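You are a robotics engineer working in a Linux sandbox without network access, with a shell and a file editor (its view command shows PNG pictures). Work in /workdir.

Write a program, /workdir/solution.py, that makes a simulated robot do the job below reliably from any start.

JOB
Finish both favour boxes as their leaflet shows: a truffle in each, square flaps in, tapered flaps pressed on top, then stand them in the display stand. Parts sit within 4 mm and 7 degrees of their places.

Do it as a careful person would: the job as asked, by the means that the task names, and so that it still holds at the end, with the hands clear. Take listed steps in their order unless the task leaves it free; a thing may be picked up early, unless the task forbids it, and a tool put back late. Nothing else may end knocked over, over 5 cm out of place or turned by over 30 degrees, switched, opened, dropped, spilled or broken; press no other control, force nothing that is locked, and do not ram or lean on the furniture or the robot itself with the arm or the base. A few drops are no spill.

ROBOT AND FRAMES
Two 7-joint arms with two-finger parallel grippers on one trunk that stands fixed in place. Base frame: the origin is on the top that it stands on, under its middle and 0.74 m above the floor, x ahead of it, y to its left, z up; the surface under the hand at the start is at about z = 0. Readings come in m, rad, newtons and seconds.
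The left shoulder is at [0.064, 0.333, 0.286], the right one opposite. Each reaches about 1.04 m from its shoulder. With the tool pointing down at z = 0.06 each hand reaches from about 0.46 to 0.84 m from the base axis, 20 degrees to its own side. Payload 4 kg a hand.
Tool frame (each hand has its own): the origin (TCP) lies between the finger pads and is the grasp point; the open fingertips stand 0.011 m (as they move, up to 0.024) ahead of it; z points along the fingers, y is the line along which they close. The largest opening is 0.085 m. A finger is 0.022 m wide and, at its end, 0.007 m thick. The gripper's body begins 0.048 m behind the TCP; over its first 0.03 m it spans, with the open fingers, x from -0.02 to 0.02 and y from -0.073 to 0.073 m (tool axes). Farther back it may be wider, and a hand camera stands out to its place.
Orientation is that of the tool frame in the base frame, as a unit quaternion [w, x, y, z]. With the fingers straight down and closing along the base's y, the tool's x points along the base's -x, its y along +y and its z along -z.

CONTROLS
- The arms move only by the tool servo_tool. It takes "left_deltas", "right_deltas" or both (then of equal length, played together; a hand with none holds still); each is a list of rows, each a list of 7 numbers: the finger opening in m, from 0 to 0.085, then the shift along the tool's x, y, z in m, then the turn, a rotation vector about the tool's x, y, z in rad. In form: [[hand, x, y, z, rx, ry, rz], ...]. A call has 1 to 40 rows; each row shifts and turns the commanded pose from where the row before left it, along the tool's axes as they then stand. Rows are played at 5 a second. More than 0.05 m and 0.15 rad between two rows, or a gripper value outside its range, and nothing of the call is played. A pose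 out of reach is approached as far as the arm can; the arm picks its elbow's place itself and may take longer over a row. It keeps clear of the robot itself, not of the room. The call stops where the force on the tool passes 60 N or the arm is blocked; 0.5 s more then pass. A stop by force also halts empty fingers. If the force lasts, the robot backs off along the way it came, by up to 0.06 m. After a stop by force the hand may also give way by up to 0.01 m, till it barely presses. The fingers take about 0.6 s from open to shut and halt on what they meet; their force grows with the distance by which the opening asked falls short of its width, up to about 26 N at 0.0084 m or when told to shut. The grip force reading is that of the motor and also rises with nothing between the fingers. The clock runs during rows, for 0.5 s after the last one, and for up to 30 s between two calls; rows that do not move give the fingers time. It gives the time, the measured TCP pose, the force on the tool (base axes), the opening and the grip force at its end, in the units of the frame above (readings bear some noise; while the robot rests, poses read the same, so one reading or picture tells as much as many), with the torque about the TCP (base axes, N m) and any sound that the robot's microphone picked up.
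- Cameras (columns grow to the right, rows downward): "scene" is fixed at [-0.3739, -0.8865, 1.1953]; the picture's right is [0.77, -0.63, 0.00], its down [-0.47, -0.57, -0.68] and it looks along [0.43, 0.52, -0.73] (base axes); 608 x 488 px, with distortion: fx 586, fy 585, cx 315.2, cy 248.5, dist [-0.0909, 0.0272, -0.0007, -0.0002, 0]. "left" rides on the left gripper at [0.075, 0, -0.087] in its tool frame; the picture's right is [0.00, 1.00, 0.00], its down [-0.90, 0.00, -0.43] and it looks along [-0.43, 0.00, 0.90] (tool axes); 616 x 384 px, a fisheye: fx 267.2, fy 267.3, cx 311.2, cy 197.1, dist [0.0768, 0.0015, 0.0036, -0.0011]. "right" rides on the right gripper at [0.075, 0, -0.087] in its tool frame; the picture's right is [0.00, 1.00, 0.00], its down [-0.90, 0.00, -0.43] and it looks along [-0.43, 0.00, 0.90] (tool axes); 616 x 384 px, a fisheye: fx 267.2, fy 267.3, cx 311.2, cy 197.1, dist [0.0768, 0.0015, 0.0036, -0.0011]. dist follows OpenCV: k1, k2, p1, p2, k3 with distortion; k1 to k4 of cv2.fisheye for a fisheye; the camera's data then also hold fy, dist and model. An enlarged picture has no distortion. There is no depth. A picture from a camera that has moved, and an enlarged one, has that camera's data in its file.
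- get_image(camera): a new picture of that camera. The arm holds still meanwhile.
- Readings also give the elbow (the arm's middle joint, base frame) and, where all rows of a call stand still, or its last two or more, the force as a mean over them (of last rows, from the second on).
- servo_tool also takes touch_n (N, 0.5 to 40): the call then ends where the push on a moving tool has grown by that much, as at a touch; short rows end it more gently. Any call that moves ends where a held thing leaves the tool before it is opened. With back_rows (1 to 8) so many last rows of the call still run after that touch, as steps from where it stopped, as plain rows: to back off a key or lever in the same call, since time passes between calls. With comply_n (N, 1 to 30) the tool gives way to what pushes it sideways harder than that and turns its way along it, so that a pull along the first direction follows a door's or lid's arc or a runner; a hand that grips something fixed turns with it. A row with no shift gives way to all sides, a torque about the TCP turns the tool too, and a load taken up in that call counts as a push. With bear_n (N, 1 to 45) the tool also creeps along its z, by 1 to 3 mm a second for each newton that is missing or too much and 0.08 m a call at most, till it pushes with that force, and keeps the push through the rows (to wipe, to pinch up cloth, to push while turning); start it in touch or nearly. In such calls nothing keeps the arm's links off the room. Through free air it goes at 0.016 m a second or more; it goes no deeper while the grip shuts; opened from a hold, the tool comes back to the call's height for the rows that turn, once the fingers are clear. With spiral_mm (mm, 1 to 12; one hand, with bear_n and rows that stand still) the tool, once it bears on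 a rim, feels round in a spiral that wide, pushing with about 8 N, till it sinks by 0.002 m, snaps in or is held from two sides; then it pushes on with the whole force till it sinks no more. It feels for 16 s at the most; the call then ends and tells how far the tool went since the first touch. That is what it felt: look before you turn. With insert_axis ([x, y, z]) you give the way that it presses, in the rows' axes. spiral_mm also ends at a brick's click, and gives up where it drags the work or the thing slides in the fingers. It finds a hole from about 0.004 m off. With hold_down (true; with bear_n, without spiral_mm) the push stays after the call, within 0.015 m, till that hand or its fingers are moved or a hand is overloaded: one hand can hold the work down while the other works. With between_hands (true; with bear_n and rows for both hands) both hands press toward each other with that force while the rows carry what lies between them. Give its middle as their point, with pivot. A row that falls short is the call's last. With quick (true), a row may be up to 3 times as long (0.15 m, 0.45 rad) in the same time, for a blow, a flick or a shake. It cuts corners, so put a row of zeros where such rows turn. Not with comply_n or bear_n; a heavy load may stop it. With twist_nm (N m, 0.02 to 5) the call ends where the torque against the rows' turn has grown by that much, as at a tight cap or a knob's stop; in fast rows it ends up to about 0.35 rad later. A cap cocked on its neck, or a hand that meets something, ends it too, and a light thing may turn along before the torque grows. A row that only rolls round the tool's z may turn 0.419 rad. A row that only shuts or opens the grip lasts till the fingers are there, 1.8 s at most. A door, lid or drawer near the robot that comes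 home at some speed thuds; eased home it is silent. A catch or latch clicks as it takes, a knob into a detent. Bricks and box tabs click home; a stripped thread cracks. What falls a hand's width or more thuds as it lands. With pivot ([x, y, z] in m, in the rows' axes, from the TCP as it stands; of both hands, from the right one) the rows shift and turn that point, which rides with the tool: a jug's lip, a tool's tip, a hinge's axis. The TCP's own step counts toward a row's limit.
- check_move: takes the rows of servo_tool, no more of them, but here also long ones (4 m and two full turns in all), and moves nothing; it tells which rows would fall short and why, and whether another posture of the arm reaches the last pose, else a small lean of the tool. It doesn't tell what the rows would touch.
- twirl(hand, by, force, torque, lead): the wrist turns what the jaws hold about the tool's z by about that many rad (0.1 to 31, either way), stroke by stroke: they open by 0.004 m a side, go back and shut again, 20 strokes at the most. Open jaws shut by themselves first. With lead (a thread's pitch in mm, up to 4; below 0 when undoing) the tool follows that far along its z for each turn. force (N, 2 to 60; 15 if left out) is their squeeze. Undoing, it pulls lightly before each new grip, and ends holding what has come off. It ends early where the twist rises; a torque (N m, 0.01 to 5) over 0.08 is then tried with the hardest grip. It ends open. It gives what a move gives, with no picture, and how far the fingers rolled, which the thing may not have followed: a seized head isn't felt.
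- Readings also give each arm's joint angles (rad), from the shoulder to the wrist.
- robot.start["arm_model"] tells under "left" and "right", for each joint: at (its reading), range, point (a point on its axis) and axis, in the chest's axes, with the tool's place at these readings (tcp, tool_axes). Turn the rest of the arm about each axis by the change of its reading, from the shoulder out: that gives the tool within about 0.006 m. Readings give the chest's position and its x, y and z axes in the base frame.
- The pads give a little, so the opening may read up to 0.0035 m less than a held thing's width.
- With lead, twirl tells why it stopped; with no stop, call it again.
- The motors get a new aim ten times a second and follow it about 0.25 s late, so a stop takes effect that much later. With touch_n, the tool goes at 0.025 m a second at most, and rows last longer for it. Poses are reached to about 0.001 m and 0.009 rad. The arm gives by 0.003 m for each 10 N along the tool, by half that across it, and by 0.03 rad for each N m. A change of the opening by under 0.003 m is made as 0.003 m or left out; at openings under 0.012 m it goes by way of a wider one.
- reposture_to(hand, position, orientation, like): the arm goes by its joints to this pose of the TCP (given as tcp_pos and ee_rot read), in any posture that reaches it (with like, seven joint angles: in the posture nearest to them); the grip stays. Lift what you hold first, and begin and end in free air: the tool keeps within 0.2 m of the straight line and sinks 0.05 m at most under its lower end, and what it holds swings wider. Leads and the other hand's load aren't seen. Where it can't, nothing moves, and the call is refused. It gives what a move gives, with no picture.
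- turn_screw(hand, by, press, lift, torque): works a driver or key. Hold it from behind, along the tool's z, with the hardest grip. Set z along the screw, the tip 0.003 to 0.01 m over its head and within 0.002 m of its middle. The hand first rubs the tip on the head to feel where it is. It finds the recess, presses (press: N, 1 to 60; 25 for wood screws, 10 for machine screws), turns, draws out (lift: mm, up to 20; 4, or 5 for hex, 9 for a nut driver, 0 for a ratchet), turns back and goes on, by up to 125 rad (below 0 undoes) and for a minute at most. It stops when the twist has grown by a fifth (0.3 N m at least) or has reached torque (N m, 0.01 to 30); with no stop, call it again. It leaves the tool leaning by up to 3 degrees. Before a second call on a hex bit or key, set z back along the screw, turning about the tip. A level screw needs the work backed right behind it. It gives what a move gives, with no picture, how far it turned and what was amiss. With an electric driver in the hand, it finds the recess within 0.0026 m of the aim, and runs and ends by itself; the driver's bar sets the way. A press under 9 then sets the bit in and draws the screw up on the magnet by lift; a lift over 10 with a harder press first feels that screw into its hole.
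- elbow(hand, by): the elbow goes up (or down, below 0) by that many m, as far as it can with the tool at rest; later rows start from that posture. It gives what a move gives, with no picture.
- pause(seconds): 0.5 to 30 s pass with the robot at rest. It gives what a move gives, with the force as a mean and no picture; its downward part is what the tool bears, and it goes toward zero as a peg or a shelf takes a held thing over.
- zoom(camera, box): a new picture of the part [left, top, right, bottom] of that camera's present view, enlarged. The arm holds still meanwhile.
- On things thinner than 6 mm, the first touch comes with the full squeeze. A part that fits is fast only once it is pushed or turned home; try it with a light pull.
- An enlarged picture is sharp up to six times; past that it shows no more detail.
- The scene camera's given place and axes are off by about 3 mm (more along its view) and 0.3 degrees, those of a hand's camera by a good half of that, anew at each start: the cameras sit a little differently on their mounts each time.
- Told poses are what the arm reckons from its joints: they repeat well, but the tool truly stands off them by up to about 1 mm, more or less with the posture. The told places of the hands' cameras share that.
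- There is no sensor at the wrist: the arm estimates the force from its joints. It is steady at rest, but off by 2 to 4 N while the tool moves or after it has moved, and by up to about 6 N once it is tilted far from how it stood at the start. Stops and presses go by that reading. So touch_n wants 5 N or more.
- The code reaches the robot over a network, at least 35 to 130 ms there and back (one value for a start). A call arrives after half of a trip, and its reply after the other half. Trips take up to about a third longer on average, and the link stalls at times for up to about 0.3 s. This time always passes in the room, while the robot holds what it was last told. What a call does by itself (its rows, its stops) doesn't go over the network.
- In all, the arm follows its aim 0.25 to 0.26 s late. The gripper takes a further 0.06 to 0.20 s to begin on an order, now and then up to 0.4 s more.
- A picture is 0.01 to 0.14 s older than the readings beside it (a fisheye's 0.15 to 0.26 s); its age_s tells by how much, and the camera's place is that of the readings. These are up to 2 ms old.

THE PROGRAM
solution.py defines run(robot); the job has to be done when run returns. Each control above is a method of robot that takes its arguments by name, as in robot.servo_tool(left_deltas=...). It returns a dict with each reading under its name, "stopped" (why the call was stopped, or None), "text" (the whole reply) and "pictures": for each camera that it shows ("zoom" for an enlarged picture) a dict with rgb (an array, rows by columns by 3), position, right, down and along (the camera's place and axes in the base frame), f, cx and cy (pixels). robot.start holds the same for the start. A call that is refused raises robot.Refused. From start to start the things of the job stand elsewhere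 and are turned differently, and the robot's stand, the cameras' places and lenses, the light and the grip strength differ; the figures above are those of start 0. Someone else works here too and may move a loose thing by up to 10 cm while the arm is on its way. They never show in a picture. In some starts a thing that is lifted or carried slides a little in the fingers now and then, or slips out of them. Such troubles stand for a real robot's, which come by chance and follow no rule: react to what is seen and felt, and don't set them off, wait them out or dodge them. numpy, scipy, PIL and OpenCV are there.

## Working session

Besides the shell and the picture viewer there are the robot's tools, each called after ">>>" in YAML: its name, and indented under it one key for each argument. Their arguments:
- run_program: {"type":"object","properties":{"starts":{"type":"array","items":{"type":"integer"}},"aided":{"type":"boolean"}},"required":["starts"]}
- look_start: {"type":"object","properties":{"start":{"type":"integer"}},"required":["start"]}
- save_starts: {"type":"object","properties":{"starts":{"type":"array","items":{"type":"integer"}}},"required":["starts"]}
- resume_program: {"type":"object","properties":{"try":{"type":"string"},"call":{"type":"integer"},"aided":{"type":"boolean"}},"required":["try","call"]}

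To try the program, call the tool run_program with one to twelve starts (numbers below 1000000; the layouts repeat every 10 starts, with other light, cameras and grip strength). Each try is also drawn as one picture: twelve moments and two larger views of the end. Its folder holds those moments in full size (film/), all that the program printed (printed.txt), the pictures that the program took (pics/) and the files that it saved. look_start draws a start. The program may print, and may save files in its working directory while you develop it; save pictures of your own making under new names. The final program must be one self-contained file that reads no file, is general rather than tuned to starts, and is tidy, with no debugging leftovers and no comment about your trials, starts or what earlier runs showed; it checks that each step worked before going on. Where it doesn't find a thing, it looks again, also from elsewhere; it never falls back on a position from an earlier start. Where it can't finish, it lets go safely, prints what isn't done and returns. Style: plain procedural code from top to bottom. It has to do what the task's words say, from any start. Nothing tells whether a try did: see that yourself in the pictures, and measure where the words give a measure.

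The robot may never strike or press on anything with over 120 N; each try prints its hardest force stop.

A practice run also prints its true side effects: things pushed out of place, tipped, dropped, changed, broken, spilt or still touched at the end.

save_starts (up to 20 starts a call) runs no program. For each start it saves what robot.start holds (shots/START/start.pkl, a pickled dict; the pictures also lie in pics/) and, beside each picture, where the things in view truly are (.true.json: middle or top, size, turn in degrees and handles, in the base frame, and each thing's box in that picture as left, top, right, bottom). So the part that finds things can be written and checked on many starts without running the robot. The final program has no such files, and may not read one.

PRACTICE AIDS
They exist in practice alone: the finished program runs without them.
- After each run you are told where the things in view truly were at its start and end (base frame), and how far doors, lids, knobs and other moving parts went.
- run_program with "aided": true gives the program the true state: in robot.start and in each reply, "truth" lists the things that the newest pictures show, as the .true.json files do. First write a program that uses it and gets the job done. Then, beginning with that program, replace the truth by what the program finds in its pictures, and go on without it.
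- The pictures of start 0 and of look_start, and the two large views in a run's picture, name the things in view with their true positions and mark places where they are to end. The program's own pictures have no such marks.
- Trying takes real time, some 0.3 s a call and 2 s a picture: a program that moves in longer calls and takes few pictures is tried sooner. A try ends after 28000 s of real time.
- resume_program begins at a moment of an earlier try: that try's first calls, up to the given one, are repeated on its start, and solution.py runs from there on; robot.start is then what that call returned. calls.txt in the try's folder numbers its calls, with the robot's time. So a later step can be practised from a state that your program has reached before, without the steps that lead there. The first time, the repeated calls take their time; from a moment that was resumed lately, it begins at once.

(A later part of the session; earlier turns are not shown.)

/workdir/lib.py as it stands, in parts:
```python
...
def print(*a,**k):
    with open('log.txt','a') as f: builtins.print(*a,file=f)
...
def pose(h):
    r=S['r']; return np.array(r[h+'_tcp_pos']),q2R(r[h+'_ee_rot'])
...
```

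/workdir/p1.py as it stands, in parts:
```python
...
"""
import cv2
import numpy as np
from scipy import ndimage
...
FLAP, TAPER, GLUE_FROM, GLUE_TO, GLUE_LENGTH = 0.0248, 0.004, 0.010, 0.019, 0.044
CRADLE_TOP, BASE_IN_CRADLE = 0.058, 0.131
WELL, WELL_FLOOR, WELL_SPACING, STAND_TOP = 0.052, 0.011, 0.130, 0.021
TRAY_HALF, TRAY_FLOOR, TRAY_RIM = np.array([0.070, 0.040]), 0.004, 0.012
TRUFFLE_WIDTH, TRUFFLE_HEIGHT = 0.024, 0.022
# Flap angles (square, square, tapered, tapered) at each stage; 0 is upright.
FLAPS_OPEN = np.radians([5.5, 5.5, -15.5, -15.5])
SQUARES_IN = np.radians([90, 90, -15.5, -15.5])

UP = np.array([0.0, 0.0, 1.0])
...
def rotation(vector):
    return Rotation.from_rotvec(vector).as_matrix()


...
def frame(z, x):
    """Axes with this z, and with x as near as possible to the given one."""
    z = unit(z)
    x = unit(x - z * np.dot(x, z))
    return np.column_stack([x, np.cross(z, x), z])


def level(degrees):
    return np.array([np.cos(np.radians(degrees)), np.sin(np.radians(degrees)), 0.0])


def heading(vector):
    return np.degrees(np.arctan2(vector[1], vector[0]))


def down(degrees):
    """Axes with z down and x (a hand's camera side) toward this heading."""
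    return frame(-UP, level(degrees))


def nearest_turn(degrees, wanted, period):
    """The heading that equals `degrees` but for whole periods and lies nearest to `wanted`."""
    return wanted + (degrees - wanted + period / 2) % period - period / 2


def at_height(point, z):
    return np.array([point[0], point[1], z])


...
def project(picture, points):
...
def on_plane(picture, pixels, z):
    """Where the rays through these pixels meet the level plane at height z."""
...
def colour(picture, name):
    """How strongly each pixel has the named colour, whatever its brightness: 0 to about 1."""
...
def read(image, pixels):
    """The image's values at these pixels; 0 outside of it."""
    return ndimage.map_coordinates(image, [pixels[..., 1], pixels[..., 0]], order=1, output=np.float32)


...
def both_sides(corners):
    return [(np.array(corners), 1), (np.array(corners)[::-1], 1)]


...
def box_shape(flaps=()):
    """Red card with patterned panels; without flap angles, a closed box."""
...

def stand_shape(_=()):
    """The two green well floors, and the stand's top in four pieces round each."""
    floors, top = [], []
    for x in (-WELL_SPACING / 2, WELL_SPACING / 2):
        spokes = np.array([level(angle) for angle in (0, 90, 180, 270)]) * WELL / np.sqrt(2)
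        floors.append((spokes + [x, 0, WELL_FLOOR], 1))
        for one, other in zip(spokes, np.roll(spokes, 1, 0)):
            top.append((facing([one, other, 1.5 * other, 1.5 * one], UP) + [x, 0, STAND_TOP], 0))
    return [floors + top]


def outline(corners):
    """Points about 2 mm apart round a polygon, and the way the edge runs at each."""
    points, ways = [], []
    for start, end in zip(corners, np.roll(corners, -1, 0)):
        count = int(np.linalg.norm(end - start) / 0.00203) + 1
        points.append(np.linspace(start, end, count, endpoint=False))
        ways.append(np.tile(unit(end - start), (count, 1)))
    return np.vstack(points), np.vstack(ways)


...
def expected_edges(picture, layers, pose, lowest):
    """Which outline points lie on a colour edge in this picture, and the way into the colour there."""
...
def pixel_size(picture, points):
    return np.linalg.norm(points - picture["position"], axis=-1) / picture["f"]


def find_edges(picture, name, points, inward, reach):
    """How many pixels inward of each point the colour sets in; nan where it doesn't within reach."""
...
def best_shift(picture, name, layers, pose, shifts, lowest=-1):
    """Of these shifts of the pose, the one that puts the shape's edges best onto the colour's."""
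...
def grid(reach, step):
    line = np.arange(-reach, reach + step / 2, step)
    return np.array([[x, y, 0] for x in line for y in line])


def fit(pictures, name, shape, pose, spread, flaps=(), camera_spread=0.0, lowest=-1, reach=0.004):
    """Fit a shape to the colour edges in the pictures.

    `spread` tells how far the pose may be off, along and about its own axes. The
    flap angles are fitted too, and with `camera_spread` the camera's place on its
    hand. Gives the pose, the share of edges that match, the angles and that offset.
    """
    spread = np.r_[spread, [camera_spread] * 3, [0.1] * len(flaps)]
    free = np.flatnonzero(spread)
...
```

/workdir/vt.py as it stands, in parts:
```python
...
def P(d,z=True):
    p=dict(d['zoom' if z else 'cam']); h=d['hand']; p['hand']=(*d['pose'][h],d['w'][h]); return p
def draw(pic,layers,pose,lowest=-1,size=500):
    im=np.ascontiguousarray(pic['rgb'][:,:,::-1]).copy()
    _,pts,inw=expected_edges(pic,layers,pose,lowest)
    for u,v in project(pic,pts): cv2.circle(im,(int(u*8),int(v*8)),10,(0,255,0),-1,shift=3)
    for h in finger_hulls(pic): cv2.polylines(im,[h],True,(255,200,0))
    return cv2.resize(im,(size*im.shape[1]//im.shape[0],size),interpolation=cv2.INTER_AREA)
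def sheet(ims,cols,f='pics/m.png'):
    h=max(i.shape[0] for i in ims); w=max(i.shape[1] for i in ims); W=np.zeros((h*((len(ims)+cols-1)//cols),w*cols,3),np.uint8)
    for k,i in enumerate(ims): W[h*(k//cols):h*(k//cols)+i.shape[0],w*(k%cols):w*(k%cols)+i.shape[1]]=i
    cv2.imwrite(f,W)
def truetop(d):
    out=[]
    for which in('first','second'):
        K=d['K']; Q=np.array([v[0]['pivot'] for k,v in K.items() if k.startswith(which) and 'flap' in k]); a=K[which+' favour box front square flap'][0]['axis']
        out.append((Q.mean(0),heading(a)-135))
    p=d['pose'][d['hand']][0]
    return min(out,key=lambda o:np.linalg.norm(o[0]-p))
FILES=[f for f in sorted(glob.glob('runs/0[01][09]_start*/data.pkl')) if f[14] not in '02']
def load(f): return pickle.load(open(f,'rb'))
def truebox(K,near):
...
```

View /workdir/pics/m.png

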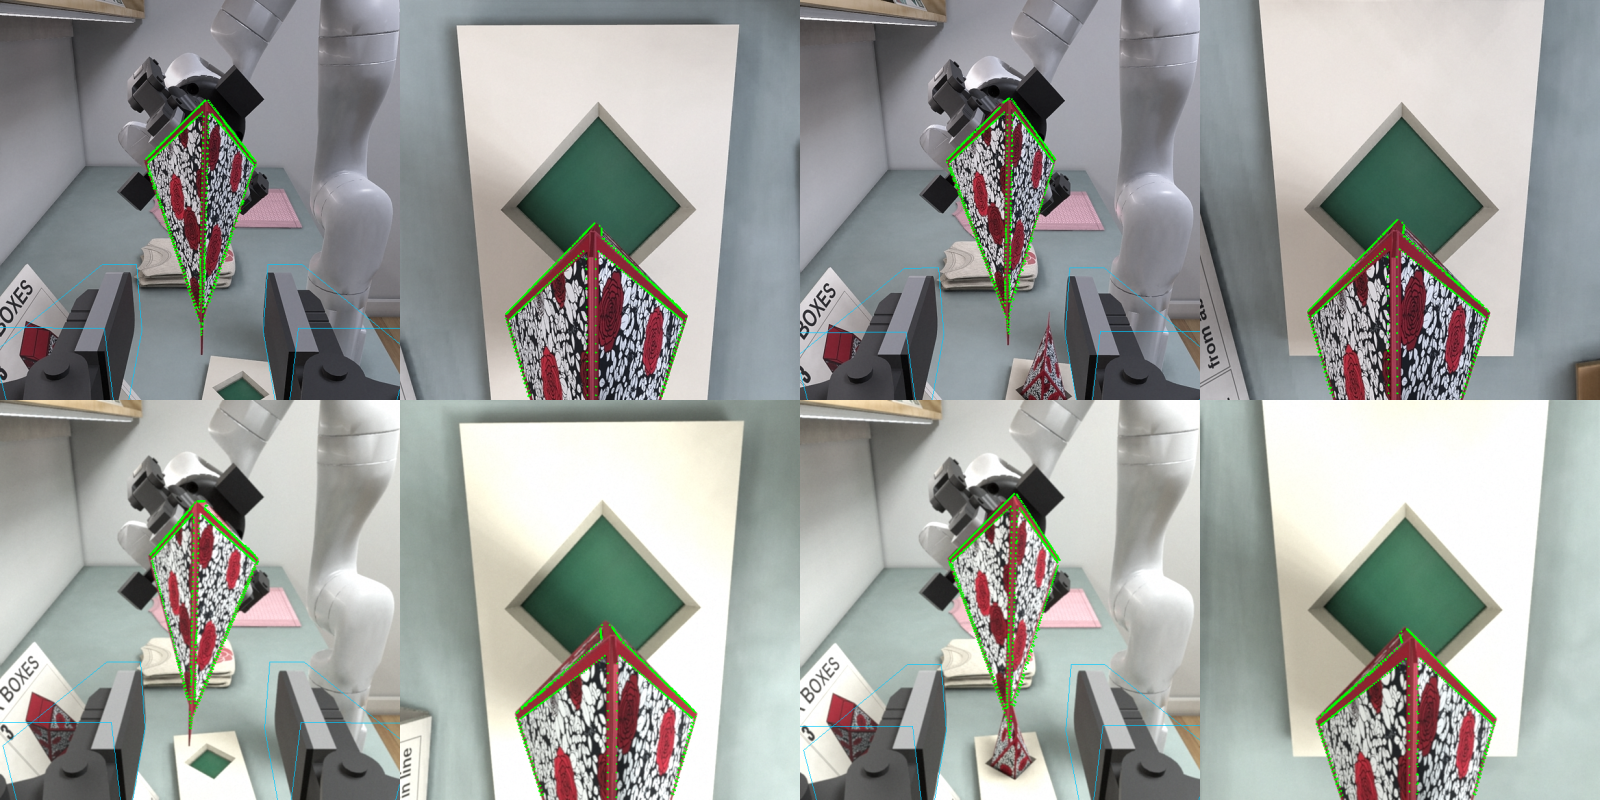

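```bash
cd /workdir && cat > t6.py <<'E'
from vt import *
from scipy.optimize import least_squares
np.set_printoptions(precision=2)
def rel(pic,tr):
    c,A=tr; p=dict(pic)
    p['position']=(pic['position']-c)@A
    for k in('right','down','along'): p[k]=pic[k]@A
    h=pic['hand']; p['hand']=((h[0]-c)@A,A.T@h[1],h[2]); return p
G=[]
for f in FILES:
    D=load(f)
    for hand,tags in(('right',('shut','shut2','given','held2')),('left',('offered','well','well2','placed'))):
        ps=[]
        for d in D:
            if d['tag'] in tags:
                pic=P(d,'zoom' in d); p,R=d['pose'][hand]
                tr=truebox(d['K'],p+R[:,2]*(0.05 if hand=='right' else 0.15))
                q=rel(pic,tr); q['tag']=d['tag']; q['W']=tr; ps.append(q)
        G.append((f[5:15],hand,ps))
names=['SIDE','BODY','HEIGHT','MOUTH','BORDER']
x0=np.array([0.050,0.105,0.123,0.100,0.003,0.0]); 
cam=np.zeros((len(G),6)); I=np.eye(3)
def setp(x):
    for n,v in zip(names,x): setattr(p1,n,v)
def fixed(p,c):
    q=dict(p); M=p['hand'][1]; q['position']=p['position']+M@c[:3]; Rr=rotation(M@c[3:])
    for k in('right','down','along'): q[k]=Rr@p[k]
    return q
def pts(x,counts):
    setp(x); out=[]; k=0
    for c,_ in box_shape()[0]:
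        for s,e in zip(c,np.roll(c,-1,0)): out.append(np.linspace(s,e,counts[k],endpoint=False)); k+=1
    return np.vstack(out)+[0,0,x[5]]
x=x0.copy()
for it,reach in enumerate([.004,.003,.002,.0015,.001,.001,.001]):
    setp(x); L=box_shape()
    counts=[int(np.linalg.norm(e-s)/0.00203)+1 for c,_ in L[0] for s,e in zip(c,np.roll(c,-1,0))]
    base=pts(x,counts); dP=[(pts(x+1e-5*np.eye(6)[k],counts)-base) for k in range(6)]; setp(x)
    A=[];b=[];info=[]
    for g,(n,hand,ps) in enumerate(G):
        for p in ps:
            colour(p,'red'); q=fixed(p,cam[g])
            ch,P_,inw=expected_edges(q,L,(np.array([0,0,x[5]]),I),-1)
            if p['tag'].startswith('shut'): k=P_[:,2]<0.06; ch,P_,inw=ch[k],P_[k],inw[k]
            sz=pixel_size(q,P_); m=find_edges(q,'red',P_,inw,reach)*sz
            u0=(project(q,P_)*inw).sum(1)
            J=np.zeros((len(ch),6+6*len(G)))
            for k in range(6):
                J[:,k]=((project(q,P_+dP[k][ch])*inw).sum(1)-u0)*sz/1e-5
                J[:,6+6*g+k]=((project(fixed(p,cam[g]+1e-5*np.eye(6)[k]),P_)*inw).sum(1)-u0)*sz/1e-5
            ok=np.isfinite(m); A.append(J[ok]); b.append(m[ok]); info+=[p['tag']]*ok.sum()
    A=np.vstack(A); b=np.concatenate(b); st=np.zeros(A.shape[1])
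    sp=np.r_[[.005]*6,np.tile([.0002]*3+[.0003]*3,len(G))]; cur=np.r_[x-x0,cam.ravel()]
    for _ in range(5):
        w=1/(1+((b-A@st)/(0.5*reach))**2)**2/(0.0006)**2/10
        st=np.linalg.solve((A.T*w)@A+np.diag(sp**-2)/np.r_[[1]*6,[100]*(6*len(G))],(A.T*w)@b-cur/sp**2/np.r_[[1]*6,[100]*(6*len(G))])
    x+=st[:6]; cam+=st[6:].reshape(-1,6); r=np.abs(b-A@st); info=np.array(info)
    print(x*1000,{t:round(float((r[info==t]<0.0005).mean()),2) for t in sorted(set(info))})
for g,(n,h,_) in enumerate(G): print(n,h,cam[g,:3]*1000,np.degrees(cam[g,3:]))
pickle.dump({(n,h):cam[g] for g,(n,h,_) in enumerate(G)},open('cams.pkl','wb'))
setp(x); ims=[]
for g in(2,3):
  for t in(('shut','given','held2'),('offered','well2','placed'))[g%2]:
    p=[p for p in G[g][2] if p['tag']==t][0]; im=draw(fixed(p,cam[g]),box_shape(),(np.array([0,0,x[5]]),I),size=616 if t!='held2' else 1152)
    ims.append(im if t!='held2' else im[350:966,620:1236])
sheet(ims,3)
E
python3 t6.py
```

```text
[ 51.06 103.6  126.97 100.24   2.98  -2.12] {np.str_('given'): 0.66, np.str_('held2'): 0.49, np.str_('offered'): 0.36, np.str_('placed'): 0.48, np.str_('shut'): 0.71, np.str_('shut2'): 0.62, np.str_('well'): 0.62, np.str_('well2'): 0.67}
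[ 50.97 102.86 127.07 100.46   2.92  -1.5 ] {np.str_('given'): 0.65, np.str_('held2'): 0.48, np.str_('offered'): 0.34, np.str_('placed'): 0.56, np.str_('shut'): 0.73, np.str_('shut2'): 0.65, np.str_('well'): 0.7, np.str_('well2'): 0.72}
[ 50.8  102.23 126.55 100.73   2.9   -0.81] {np.str_('given'): 0.63, np.str_('held2'): 0.46, np.str_('offered'): 0.33, np.str_('placed'): 0.66, np.str_('shut'): 0.76, np.str_('shut2'): 0.67, np.str_('well'): 0.73, np.str_('well2'): 0.74}
[ 50.7  101.73 125.99 100.91   2.9   -0.48] {np.str_('given'): 0.63, np.str_('held2'): 0.44, np.str_('offered'): 0.34, np.str_('placed'): 0.71, np.str_('shut'): 0.76, np.str_('shut2'): 0.67, np.str_('well'): 0.75, np.str_('well2'): 0.75}
[ 50.54 101.23 125.31 101.03   2.92  -0.37] {np.str_('given'): 0.63, np.str_('held2'): 0.42, np.str_('offered'): 0.39, np.str_('placed'): 0.74, np.str_('shut'): 0.76, np.str_('shut2'): 0.66, np.str_('well'): 0.77, np.str_('well2'): 0.78}
[ 50.51 101.21 125.2  101.2    2.94  -0.33] {np.str_('given'): 0.63, np.str_('held2'): 0.41, np.str_('offered'): 0.39, np.str_('placed'): 0.76, np.str_('shut'): 0.75, np.str_('shut2'): 0.67, np.str_('well'): 0.77, np.str_('well2'): 0.79}
[ 50.49 101.2  125.16 101.3    2.96  -0.31] {np.str_('given'): 0.63, np.str_('held2'): 0.41, np.str_('offered'): 0.4, np.str_('placed'): 0.77, np.str_('shut'): 0.75, np.str_('shut2'): 0.66, np.str_('well'): 0.76, np.str_('well2'): 0.8}
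009_start3 right [ 2.07  0.1  -1.95] [-0.04  0.05  0.16]
009_start3 left [-0.53  2.12 -2.26] [ 0.09 -0.03 -0.08]
010_start1 right [1.49 0.8  2.05] [0.04 0.12 0.01]
010_start1 left [ 0.32 -1.97 -0.72] [-0.01 -0.25 -0.25]
010_start4 right [-0.49  0.27  0.08] [-0.06 -0.09  0.06]
010_start4 left [ 1.39 -2.17 -3.85] [-0.22 -0.21 -0.14]
010_start5 right [ 0.42 -1.34 -1.12] [ 0.17 -0.01  0.  ]
010_start5 left [-1.56  0.55 -0.16] [-0.23 -0.03 -0.13]
010_start6 right [-0.36  0.55 -2.37] [-0.02 -0.12 -0.03]
010_start6 left [-1.28  1.19 -2.94] [-0.15  0.08  0.07]
010_start7 right [ 0.9  -1.72 -1.58] [0.06 0.02 0.01]
010_start7 left [-0.56  0.4  -0.78] [ 0.16 -0.01  0.08]
010_start8 right [ 2.12 -0.21 -1.12] [-0.01  0.04  0.1 ]
010_start8 left [ 0.75 -1.43 -0.19] [-0.05 -0.03 -0.32]
010_start9 right [ 1.13 -0.48  0.15] [0.09 0.05 0.02]
010_start9 left [-0.65 -0.58  1.01] [0.13 0.14 0.17]
```

View /workdir/pics/m.png

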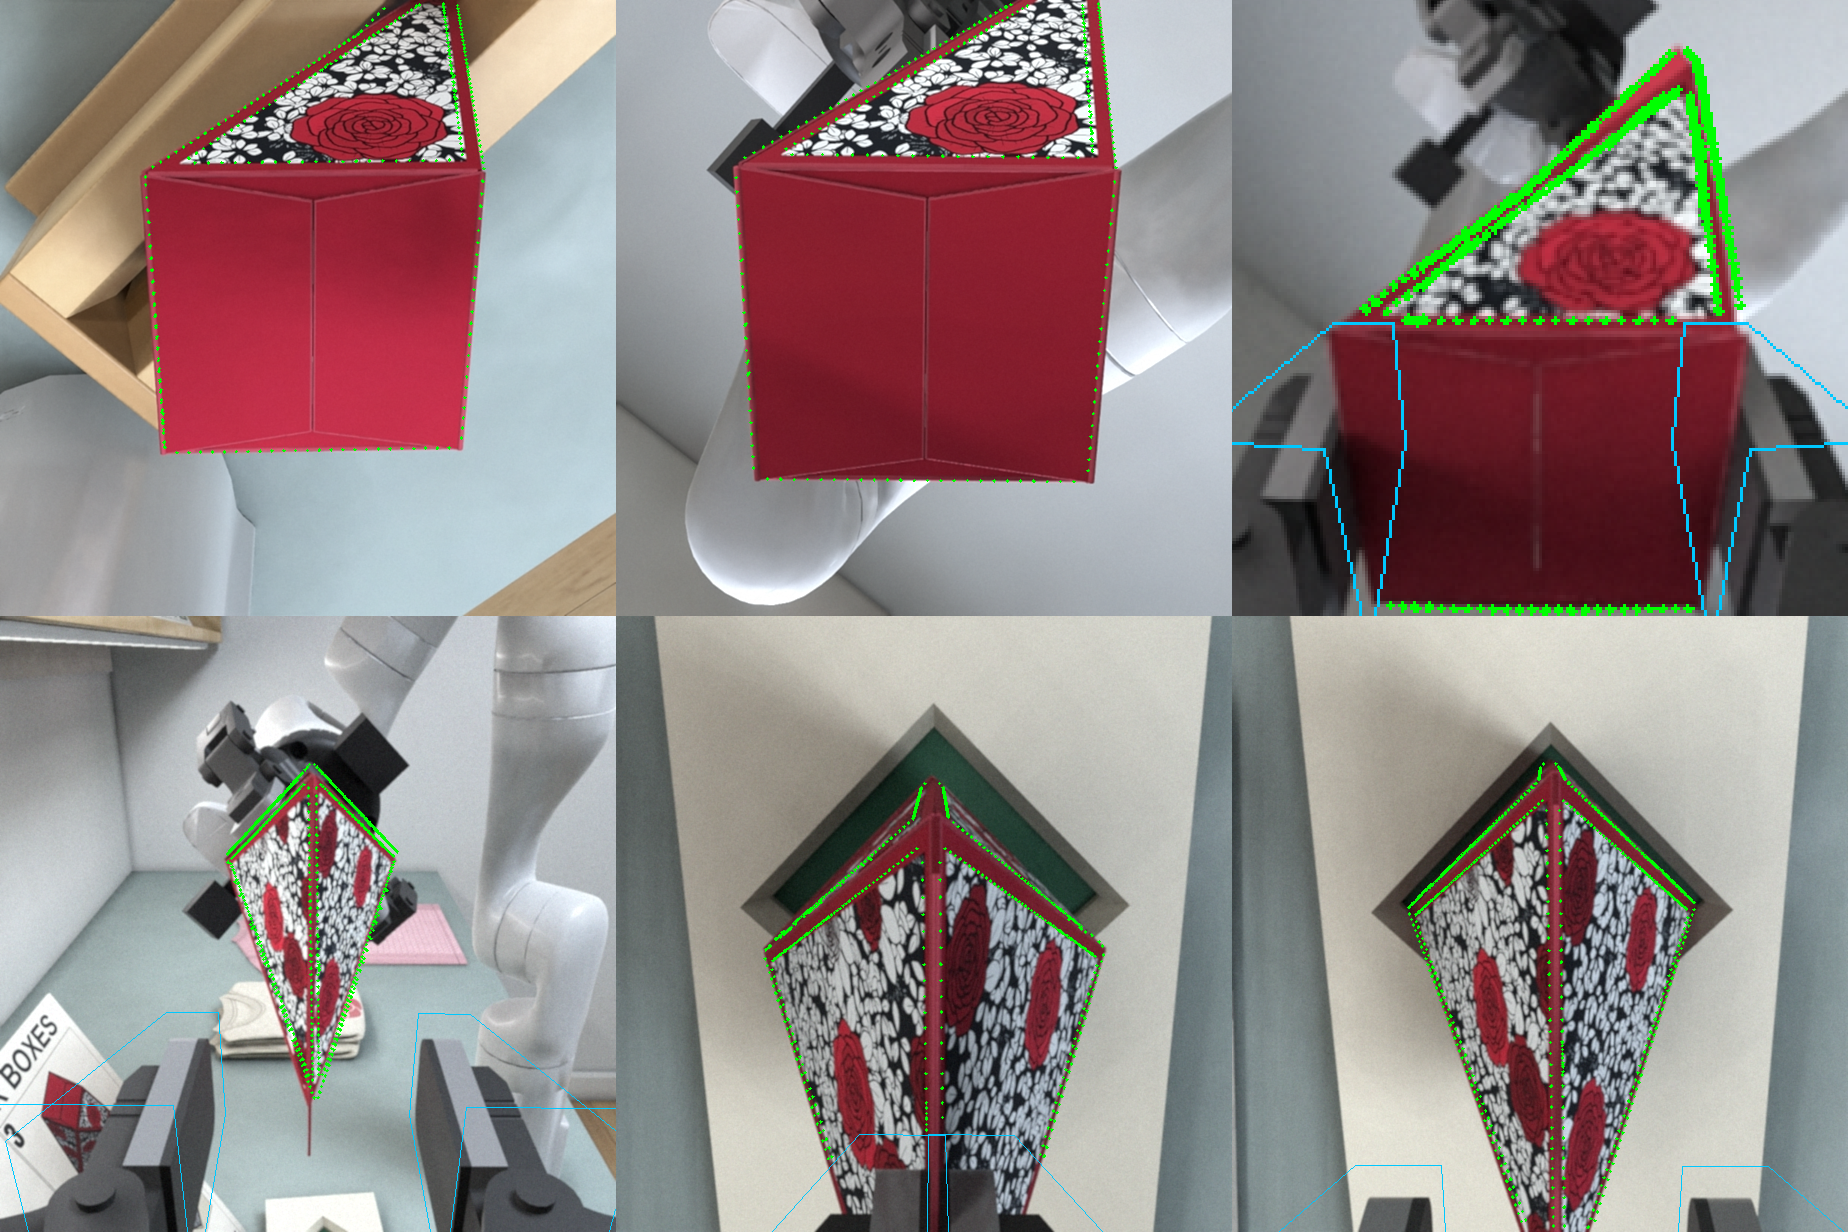

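```bash
cd /workdir && sed -i 's/^SIDE, BODY, HEIGHT, MOUTH, BORDER = .*/SIDE, BODY, HEIGHT, MOUTH, BORDER = 0.0505, 0.101, 0.123, 0.101, 0.003/' p1.py && cat > t5.py <<'E'
from vt import *
ims=[]
for f in FILES[:6:2]+['runs/010_start0/data.pkl']:
  D=load(f)
  d=[d for d in D if d['tag']=='tray'][0]; p=P(d,False); q=P(d)
  e=[d for d in D if d['tag']=='over'][0]; o=P(e,False)
  g=lambda p,n:cv2.cvtColor((colour(p,n)*255).astype(np.uint8),cv2.COLOR_GRAY2BGR)
  row=[p['rgb'][:,:,::-1],g(p,'blue'),g(p,'gold'),g(o,'blue')]
  ims+=[cv2.resize(i,(462,288),interpolation=cv2.INTER_AREA) for i in row]
sheet(ims,4)
print(D[0]['K'].keys(),D[0]['K']['truffle tray'])
E
python3 t5.py
```

```text
Traceback (most recent call last):
  File "/workdir/t5.py", line 11, in <module>
    print(D[0]['K'].keys(),D[0]['K']['truffle tray'])
                           ~~~~~~~~~^^^^^^^^^^^^^^^^
KeyError: 'truffle tray'
```

View /workdir/pics/m.png

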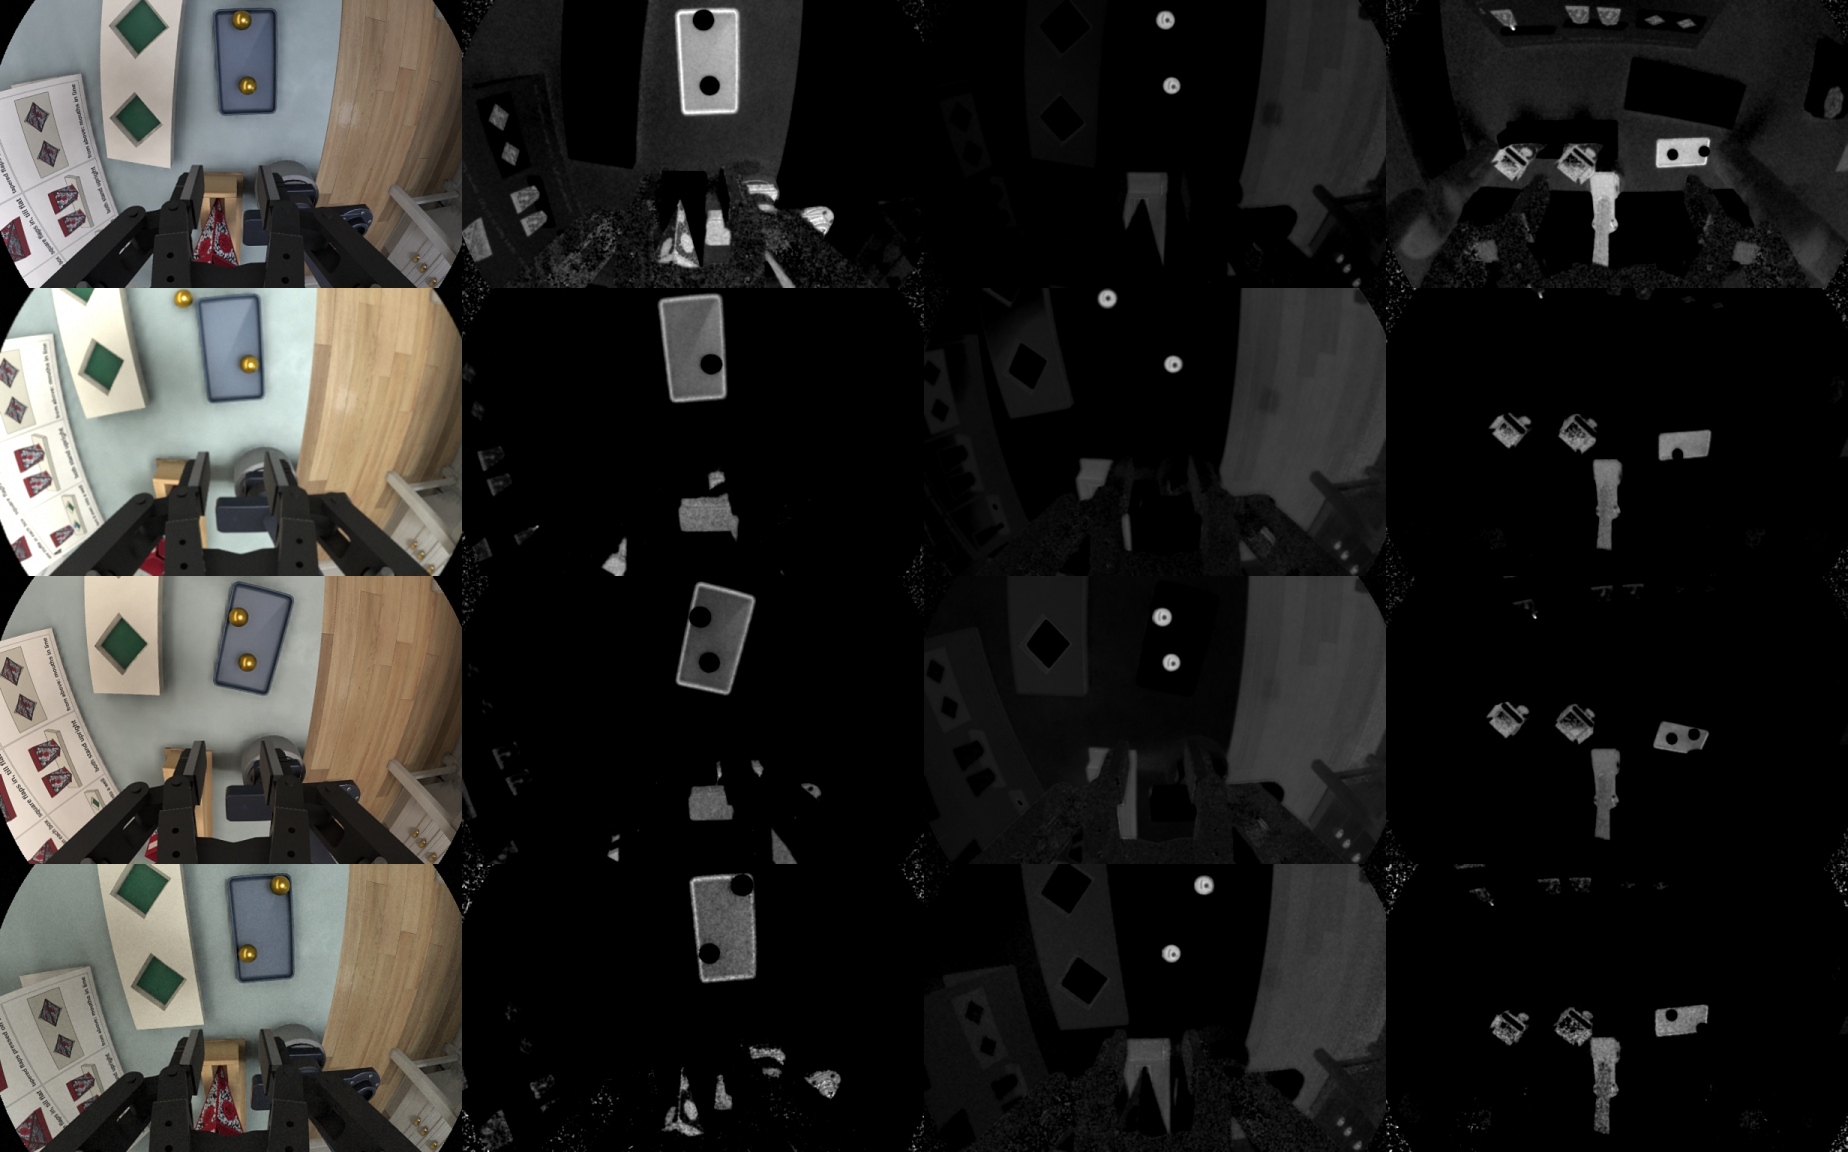

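```bash
cd /workdir && python3 - <<'E'
s=open('p1.py').read()
s=s.replace('''import cv2
import numpy as np''','''from types import SimpleNamespace

import cv2
import numpy as np''')
s=s.replace("WELL, WELL_FLOOR, WELL_SPACING, STAND_TOP = 0.052, 0.011, 0.130, 0.021","WELL, WELL_FLOOR, WELL_SPACING = 0.052, 0.011, 0.130")
s=s.replace('''FLAPS_OPEN = np.radians([5.5, 5.5, -15.5, -15.5])
SQUARES_IN = np.radians([90, 90, -15.5, -15.5])
''','''STAGES = {"open": np.radians([5.5, 5.5, -15.5, -15.5]),
          "squares in": np.radians([90, 90, -15.5, -15.5]),
          "closed": ()}
''')
a=s.index("def stand_shape"); b=s.index("def outline")
s=s[:a]+'''def well_shape(_=()):
    """A well's green floor: a square with its diagonals along x and y."""
    return [both_sides([level(angle) * WELL / np.sqrt(2) for angle in (0, 90, 180, 270)])]


'''+s[b:]
a=s.index("def fit(")
s=s[:a]+'''def fit(pictures, name, shape, pose, spread, flaps=(), basis=None, camera_spread=0.0, lowest=-1):
    """Fit a shape to the colour edges in the pictures.

    `spread` tells how far the pose may be off, along and about the axes of `basis`
    (its own if none is given). The flap angles are fitted too, and with
    `camera_spread` the camera's offset on its hand. `match` is the share of the
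    edges that lie where they should.
    """
    basis = pose[1] if basis is None else basis
    spread = np.r_[spread, [camera_spread] * 3, [0.1] * len(flaps)]
    free = np.flatnonzero(spread)
    change = np.zeros(len(spread))

    def posed(change, mount=np.zeros((3, 3))):
        return pose[0] + basis @ change[:3] - mount @ change[6:9], rotation(basis @ change[3:6]) @ pose[1]

    def all_points(change):
        return np.vstack([outline(corners)[0] for layer in shape(flaps + change[9:]) for corners, _ in layer])

    match = 0.0
    for reach in (0.004, 0.0028, 0.002, 0.0014, 0.001, 0.001):
        trials = [change] + [change + 1e-4 * np.eye(len(change))[k] for k in free]
        outlines = [all_points(change)] * (len(trials) - len(flaps))
        outlines += [all_points(trial) for trial in trials[len(outlines):]]
        slopes, misses = [], []
        for picture in pictures:
            poses = [posed(trial, picture["hand"][1]) for trial in trials]
            chosen, points, inward = expected_edges(picture, shape(flaps + change[9:]), poses[0], lowest)
            if len(chosen) < 20:
                continue
            size = pixel_size(picture, points)
            places = np.array([(project(picture, position + local[chosen] @ axes.T) * inward).sum(1) * size
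                               for (position, axes), local in zip(poses, outlines)])
            slopes.append((places[1:] - places[0]).T / 1e-4)
            misses.append(find_edges(picture, name, points, inward, reach) * size)
        if not misses:
            break
        slopes, misses = np.vstack(slopes), np.concatenate(misses)
        found = np.isfinite(misses)
        slopes, misses, step = slopes[found], misses[found], np.zeros(len(free))
        for _ in range(4):
            weights = 1 / (1 + ((misses - slopes @ step) / (0.4 * reach)) ** 2) ** 2 / (0.0006 + 0.3 * reach) ** 2
            step = np.linalg.solve((slopes.T * weights) @ slopes + np.diag(spread[free] ** -2),
                                   (slopes.T * weights) @ misses - change[free] / spread[free] ** 2)
        change[free] += step
        match = (np.abs(misses - slopes @ step) < 0.0007).sum() / len(found)
    return SimpleNamespace(pose=posed(change), match=match, flaps=flaps + change[9:], offset=change[6:9])


# ---------------------------------------------------------------- things in a picture

def on_work_top(point):
    return -0.03 < point[0] < 0.38 and -0.5 < point[1] < 0.35


def patches(picture, name, least):
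    mask = (colour(picture, name) > least).astype(np.uint8)
    contours = cv2.findContours(mask, cv2.RETR_EXTERNAL, cv2.CHAIN_APPROX_NONE)[0]
    return [cv2.convexHull(contour) for contour in contours if len(contour) > 15]


def rectangles(picture, name, z, size):
    """Middle and long side's heading of the coloured rectangles of this size that lie at height z."""
    for least in (0.35, 0.2, 0.5):
        found = []
        for patch in patches(picture, name, least):
            corners = (on_plane(picture, patch, z)[:, :2] * 1000).astype(np.float32)
            middle, sides, angle = cv2.minAreaRect(corners)
            middle = at_height(np.array(middle) / 1000, z)
            if (np.abs(np.sort(sides)[::-1] / 1000 - size).max() < 0.009 and on_work_top(middle)
                    and cv2.contourArea(corners) > 0.8 * np.prod(sides)):
                found.append((middle, angle + 90 * (sides[1] > sides[0])))
        if found:
            return found
    return []


def tray_in(picture):
    for middle, angle in rectangles(picture, "blue", TRAY_RIM - 0.003, 2 * TRAY_HALF):
        return middle, frame(UP, level(angle))
    return None


def floor_under(points, tray, margin=0.0):
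    """The height of the top, the tray's floor or its rim (widened by the margin) under each point."""
    if tray is None:
        return np.zeros(len(points))
    outside = (np.abs((points - tray[0]) @ tray[1])[:, :2] - TRAY_HALF).max(1)
    return np.select([outside > margin, outside > -TRAY_WALL - margin], [0.0, TRAY_RIM], TRAY_FLOOR)


def truffles_in(picture, tray):
    """The middles of the round golden things of a truffle's size."""
    found = []
    for patch in patches(picture, "gold", 0.5):
        moments = cv2.moments(patch)
        if moments["m00"] < 0.7 * np.pi * cv2.minEnclosingCircle(patch)[1] ** 2:
            continue
        pixel = np.array([moments["m10"], moments["m01"]]) / moments["m00"]
        floor = min(floor_under(on_plane(picture, pixel, TRUFFLE_HEIGHT / 2), tray)[0], TRAY_FLOOR)
        middle = on_plane(picture, pixel, floor + TRUFFLE_HEIGHT / 2)[0]
        width = 2 * np.sqrt(moments["m00"] / np.pi) * pixel_size(picture, middle)
        if abs(width / TRUFFLE_WIDTH - 1) < 0.25 and on_work_top(middle):
            found.append(middle)
    return found


def truffle_inside(picture, pose):
    """Whether gold gleams in the opening of a box; the red card has no more green in it than blue."""
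    pixels = project(picture, pose[0] + grid(0.02, 0.0005) @ (pose[1] @ rotation(UP * np.pi / 4)).T)
    red, green, blue = (read(channel, pixels) for channel in cv2.split(picture["rgb"]))
    return ((green > 1.5 * blue + 15) & (red > green)).mean() > 0.003


def red_spots(picture, z):
    """The places at height z in which the picture shows about a box's worth of red, reddest first."""
    cells = np.stack(np.meshgrid(np.arange(-0.02, 0.34, 0.004), np.arange(-0.45, 0.35, 0.004), z), -1)[:, :, 0]
    amount = ndimage.gaussian_filter(read(colour(picture, "red"), project(picture, cells)), 4)
    peaks = (amount == ndimage.maximum_filter(amount, 17)) & (amount > 0.25)
    return cells[peaks][np.argsort(-amount[peaks])]


def cradled_box_in(picture, middle, headings, reach):
    """The best fit of a box that stands base up near this place, with its stage."""
    fits = []
    for stage, flaps in STAGES.items():
        guesses = []
        for angle in headings:
            shift, score = best_shift(picture, "red", box_shape(flaps), (middle, down(angle)),
                                      grid(reach, 0.002), CRADLE_TOP)
            guesses.append((score, middle + shift, down(angle)))
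        for _, *pose in sorted(guesses, key=lambda guess: -guess[0])[:2]:
            fits.append(fit([picture], "red", box_shape, pose, CRADLE_PLAY, flaps, lowest=CRADLE_TOP))
            fits[-1].stage = stage
    return max(fits, key=lambda box: box.match)
'''
s=s.replace("TRAY_HALF, TRAY_FLOOR, TRAY_RIM = np.array([0.070, 0.040]), 0.004, 0.012","TRAY_HALF, TRAY_WALL, TRAY_FLOOR, TRAY_RIM = np.array([0.070, 0.040]), 0.004, 0.004, 0.012")
s=s.replace("CRADLE_TOP, BASE_IN_CRADLE = 0.058, 0.131","CRADLE_TOP, BASE_IN_CRADLE = 0.065, 0.131\nCRADLE_PLAY = [0.01, 0.01, 0.001, 0.02, 0.003, 0.1]  # how a box may lie in the cradle, along and about its axes")
open('p1.py','w').write(s)
E
cat > t5.py <<'E'
from vt import *
import sys
for f in sorted(glob.glob('runs/0[01][09]_start*/data.pkl')):
  D=load(f)
  for d in D:
    K=d['K']
    if d['tag'] in('over','tray'):
        p=P(d,False); tray=tray_in(p); tt=K.get('truffle tray',[None])[0]
        T=truffles_in(p,tray); TT=np.array([x['centre'] for x in K['wrapped truffle']])
        print(f[5:15],d['tag'],'tray',None if tray is None else ((tray[0]-tt['centre'])*1000,round(nearest_turn(heading(tray[1][:,0])-tt['yaw'],0,180),1)) if tt else tray[0]*1000,'truf',[(t-TT[np.linalg.norm(TT-t,axis=1).argmin()])*1000 for t in T],'wells',len(rectangles(p,'green',WELL_FLOOR,[WELL,WELL])),*([red_spots(p,0.14)*1000] if d['tag']=='over' and len(red_spots(p,0.14))!=2 else []))
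    if d['tag']=='truffle':
        p=P(d); T=truffles_in(p,tray); print('      close',[(t-TT[np.linalg.norm(TT-t,axis=1).argmin()])*1000 for t in T])
E
python3 t5.py | sed 's/array//g'
```

```text
009_start3 over tray [  72.2 -189.9    9. ] truf [] wells 2
009_start3 tray tray (([ 1.2, -1.6,  3. ]), np.float64(-0.6)) truf [([ 1.2, -1.8,  0. ]), ([ 0.9, -0.7,  0. ])] wells 2
      close [([ 1.8, -1. ,  0. ])]
009_start3 tray tray (([ 1.8, -0.7,  3. ]), np.float64(-0.3)) truf [([1.5, 0.2, 0. ])] wells 2
      close [([ 0.7, -1.2,  0. ])]
010_start0 over tray [  61.3 -190.8    9. ] truf [([2.9, 2.1, 0. ])] wells 2
010_start0 tray tray (([ 0.2, -3.2,  3. ]), np.float64(0.3)) truf [([ 0.7, -4. ,  0. ]), ([ 0.6, -3.5,  0. ])] wells 2
      close [([-5.6, -3. ,  0. ])]
010_start0 tray tray (([ 0.1, -2.9,  3. ]), np.float64(-0.1)) truf [([-0. , -3.2,  0. ])] wells 2
      close [([ 0.1, -2.6,  0. ])]
010_start0 over tray (([5.4, 0.1, 3. ]), np.float64(0.7)) truf [] wells 2 [[116.  54. 140.]]
010_start0 tray tray None truf [] wells 2
      close [([-1.3, -4.8, -4. ])]
010_start0 over tray (([4.6, 0.1, 3. ]), np.float64(-0.1)) truf [] wells 2 [[116.  54. 140.]]
010_start0 tray tray None truf [] wells 2
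      close [([-1.3, -5. , -4. ])]
010_start0 over tray (([4.9, 0.1, 3. ]), np.float64(0.1)) truf [] wells 2 [[116.  54. 140.]]
010_start0 tray tray None truf [] wells 2
      close [([-1.4, -5.4, -4. ])]
010_start0 over tray (([2.6, 1.1, 3. ]), np.float64(0.4)) truf [] wells 2 [[116.  54. 140.]]
010_start1 over tray [  64.9 -195.     9. ] truf [] wells 2
010_start1 tray tray (([-2.6, -2.1,  3. ]), np.float64(-0.0)) truf [([-1.8, -1.9,  0. ]), ([-1.4, -2.2,  0. ])] wells 2
      close [([-1.6, -2. ,  0. ])]
010_start1 tray tray (([-2.3, -1.9,  3. ]), np.float64(0.0)) truf [([-0.9, -2.5,  0. ])] wells 2
      close [([-0.7, -1.3,  0. ])]
010_start2 over tray [ 102.8 -193.5    9. ] truf [] wells 2
010_start2 tray tray (([-1.3, -1.2,  3. ]), np.float64(-0.5)) truf [([-0.7, -0.8,  0. ]), ([-2., -1.,  0.])] wells 2
      close [([-0.6,  0.2,  0. ])]
010_start2 tray tray (([0.5, 0.2, 3. ]), np.float64(0.0)) truf [([0.2, 0.4, 0. ])] wells 2
      close [([0.6, 1.2, 0. ])]
010_start4 over tray [  60.2 -196.2    9. ] truf [] wells 2
010_start4 tray tray (([ 0.1, -1.5,  3. ]), np.float64(-0.3)) truf [([-0.5, -1.3,  0. ]), ([-1.9, -0.1,  0. ])] wells 1
      close [([-2.5,  4.5,  0. ])]
010_start4 tray tray (([ 0., -1.,  3.]), np.float64(-0.4)) truf [([-1.6, -0.2,  0. ])] wells 1
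      close [([ 5.7, -1. , -0. ])]
010_start5 over tray [  98.3 -188.5    9. ] truf [] wells 2
010_start5 tray tray (([ 1.8, -2.1,  3. ]), np.float64(-0.1)) truf [([ 2.3, -2.6,  0. ]), ([ 2.2, -1.8,  0. ])] wells 2
      close [([ 1.3, -3. ,  0. ])]
010_start5 tray tray (([ 2.4, -1.6,  3. ]), np.float64(0.3)) truf [([ 2.7, -1.3,  0. ])] wells 2
      close [([ 1.8,  0.2, -0. ])]
010_start6 over tray [  41.9 -191.9    9. ] truf [] wells 2
010_start6 tray tray (([ 1.7, -1. ,  3. ]), np.float64(-0.4)) truf [([ 2.1, -2.1,  0. ]), ([ 1.9, -1.3,  0. ])] wells 1
      close [([-0.3, -3.8,  0. ])]
010_start6 tray tray (([ 2.2, -0.8,  3. ]), np.float64(-0.4)) truf [([ 2.2, -1. ,  0. ])] wells 1
      close [([ 1.4, -0.5, -0. ])]
010_start7 over tray [  96.2 -196.2    9. ] truf [] wells 2
010_start7 tray tray (([-1.6, -3.1,  3. ]), np.float64(0.4)) truf [([-1.2, -2.6,  0. ]), ([-1.1, -1.6,  0. ])] wells 2
      close [([-0.2, -1.1,  0. ])]
010_start7 tray tray (([ 0.3, -3.2,  3. ]), np.float64(0.5)) truf [([ 0.8, -2.5,  0. ])] wells 2
      close [([ 3.2, -0.6, -0. ])]
010_start8 over tray [  91.4 -194.8    9. ] truf [([0.8, 2.1, 0. ])] wells 2
010_start8 tray tray (([0.7, 0.5, 3. ]), np.float64(-0.6)) truf [([0.5, 0.1, 0. ]), ([0.2, 0.6, 0. ])] wells 2
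      close [([-0.9, -0.4,  0. ])]
010_start8 over tray (([0.8, 1.4, 3. ]), np.float64(-0.2)) truf [([0.4, 1.5, 0. ])] wells 2
010_start8 tray tray (([-0.5, -0.5,  3. ]), np.float64(-0.5)) truf [([-1.4, -0.8,  0. ]), ([-0.6, -0.3,  0. ])] wells 2
      close [([-1.1,  1.1, -0. ])]
010_start8 tray tray (([ 1.3, -1.4,  3. ]), np.float64(-0.4)) truf [([ 1. , -1.3,  0. ])] wells 2
      close [([0. , 2.1, 0. ])]
010_start9 over tray (([-0.4,  0.8,  3. ]), np.float64(0.5)) truf [] wells 2
010_start9 tray tray (([-1.4, -0.4,  3. ]), np.float64(-0.1)) truf [([-0.6, -0.9,  0. ]), ([-0.5, -0.7,  0. ])] wells 2
      close [([-0.6, -0.6, -0. ])]
010_start9 tray tray (([-1.6, -0. ,  3. ]), np.float64(-0.2)) truf [([-0.8, -0.2,  0. ])] wells 2
      close [([-0.7, -1.4, -0. ])]
```

```bash
cd /workdir && cat > t6.py <<'E'
from vt import *
from multiprocessing import Pool
def one(f):
  D=load(f); out=[]
  for d in D:
    if d['tag']=='over':
        p=P(d,False); t=time.time()
        for s in red_spots(p,0.14)[:3]:
            b=cradled_box_in(p,at_height(s,0.131),range(-180,0,10),0.02); tr=truebox(d['K'],s)
            out.append(f"\n over {(s-tr[0])*1000} {b.stage} {b.match:.2f} {(b.pose[0]-tr[0])*1000} {heading(b.pose[1][:,0]):.0f} t{time.time()-t:.1f}")
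        out.append('\n')
    if d['tag'] in('carry','inside','open','square','square2','shut'):
        p=P(d); c,y=truetop(d); b=cradled_box_in(p,at_height(c,0.131)+[.005,-.004,0],[y+2],0.012)
        out.append(f"{d['tag'][:3]}:{b.stage[:2]}{b.match:.2f}/{np.linalg.norm(b.pose[0]-c)*1000:.0f}"+('T' if truffle_inside(p,b.pose) else '')+(str(np.degrees(b.flaps[:2]).round().astype(int)) if b.stage[0]=='s' else ''))
  return f[5:15]+' '.join(out)
print('\n'.join(Pool(4).map(one,FILES)))
E
nproc; python3 t6.py
```

```text
2
009_start3
 over [-0.5  7.   9. ] open 0.63 [ 5.   1.3 -0.1] -91 t3.7 
 over [-0.5  1.   9. ] open 0.50 [ 3.7  2.5 -0.2] -91 t7.4 
 car:op0.89/2T ins:op0.94/2T car:op0.93/2T ins:op0.83/1T ope:op0.90/3 ope:op0.78/2T squ:op0.93/2 ope:op0.81/1T squ:sq0.92/3[86 87] squ:sq0.95/3[89 89] shu:cl0.94/2 squ:sq0.96/3[89 89] shu:cl0.93/2
010_start1
 over [-2.3  9.   9. ] open 0.54 [ 1.3 -1.  -0.2] -88 t3.4 
 over [-4.   2.8  9. ] open 0.45 [ 1.1  0.5 -0.1] -89 t7.0 
 car:op0.88/1T ins:op0.92/1 car:op0.86/2T ins:op0.86/3T ope:op0.94/3 ope:op0.85/3T squ:op0.92/3 ope:op0.83/2T squ:sq0.91/3[85 85] squ:sq0.93/3[90 88] shu:cl0.83/3 squ:sq0.94/3[91 87] shu:cl0.84/4
010_start4
 over [2.5 2.  9. ] open 0.49 [ 4.8 -4.9 -0. ] -93 t3.7 
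 over [0.5 0.  9. ] open 0.33 [ 6.5 -1.6 -0.1] -93 t7.4 
 car:op0.82/2T ins:op0.90/1T car:op0.87/2T ins:op0.80/1T ope:op0.90/1 ope:op0.87/1T squ:sq0.91/1[87 85] ope:op0.89/0T squ:op0.93/1 squ:sq0.96/1[90 88] shu:cl0.93/1 squ:sq0.93/1[90 87] shu:cl0.90/2
010_start5
 over [-4.5  5.   9. ] open 0.53 [-1.1  1.5 -0.1] -90 t3.5 
 over [-8.5 11.   9. ] open 0.66 [-0.5  3.   0. ] -91 t6.8 
 car:op0.90/1T ins:op0.94/1T car:op0.93/2T ins:op0.85/1T ope:op0.88/2 ope:op0.84/2T squ:op0.94/2 ope:op0.85/2T squ:op0.93/2 squ:sq0.94/2[89 89] shu:cl0.92/3 squ:sq0.93/3[90 88] shu:cl0.85/2
010_start6
 over [-1.5  5.5  9. ] open 0.53 [ 1.2 -3.  -0. ] -94 t3.3 
 over [-1.8 -0.5  9. ] closed 0.43 [-14.3   0.2  -0.5] 176 t6.6 
 car:op0.90/2T ins:op0.92/2T car:op0.91/1T ins:op0.83/1T ope:op0.85/2 ope:op0.84/1T squ:sq0.92/3[88 86] ope:op0.81/1T squ:sq0.93/4[86 87] squ:sq0.96/3[90 88] shu:cl0.87/2 squ:sq0.94/3[90 87] shu:cl0.80/2
010_start7
 over [-3.5 -0.7  9. ] open 0.55 [ 1.8 -2.2 -0. ] -87 t3.3 
 over [-4.3  5.5  9. ] open 0.61 [ 2.2 -2.1 -0.1] -87 t6.5 
 car:op0.88/1T ins:op0.92/1T car:op0.89/1T ins:op0.86/2T ope:op0.90/3 ope:op0.80/2T squ:sq0.91/3[89 87] ope:op0.83/2T squ:sq0.93/4[86 87] squ:sq0.96/3[89 89] shu:cl0.86/2 squ:sq0.95/4[90 88] shu:cl0.81/2
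010_start8
 over [-3.5  3.8  9. ] open 0.52 [ 0.4  1.5 -0.1] -91 t3.2 
 over [-7.5  9.8  9. ] open 0.62 [ 0.1  1.5 -0. ] -90 t6.3 
 car:op0.99/1 
 over [-3.5  9.8  9. ] open 0.57 [ 0.7  1.4 -0. ] -91 t3.3 
 over [0.5 7.8 9. ] open 0.54 [ 0.6 -1.1 -0.1] -84 t6.0 
 car:op0.95/2T ins:op0.94/2 car:op0.92/2T ins:op0.98/2T ope:op0.90/4 ope:op0.84/3T squ:sq0.91/4[89 87] ope:op0.86/3T squ:sq0.93/4[86 87] squ:sq0.98/3[90 88] shu:cl0.87/2 squ:sq0.97/3[90 87] shu:cl0.82/2
010_start9
 over [-2.5  8.3  9. ] open 0.61 [ 0.8  0.2 -0.1] -91 t3.3 
 over [-6.5  2.3  9. ] open 0.53 [ 0.8  0.2 -0. ] -91 t6.7 
 car:op0.90/1T ins:op0.90/1 car:op0.88/1T ins:op0.92/2T ope:op0.90/1 ope:op0.85/1T squ:op0.94/2 ope:op0.69/5T squ:op0.92/2 squ:sq0.95/1[91 87] shu:cl0.91/1 squ:sq0.94/2[90 88] shu:cl0.92/1
```

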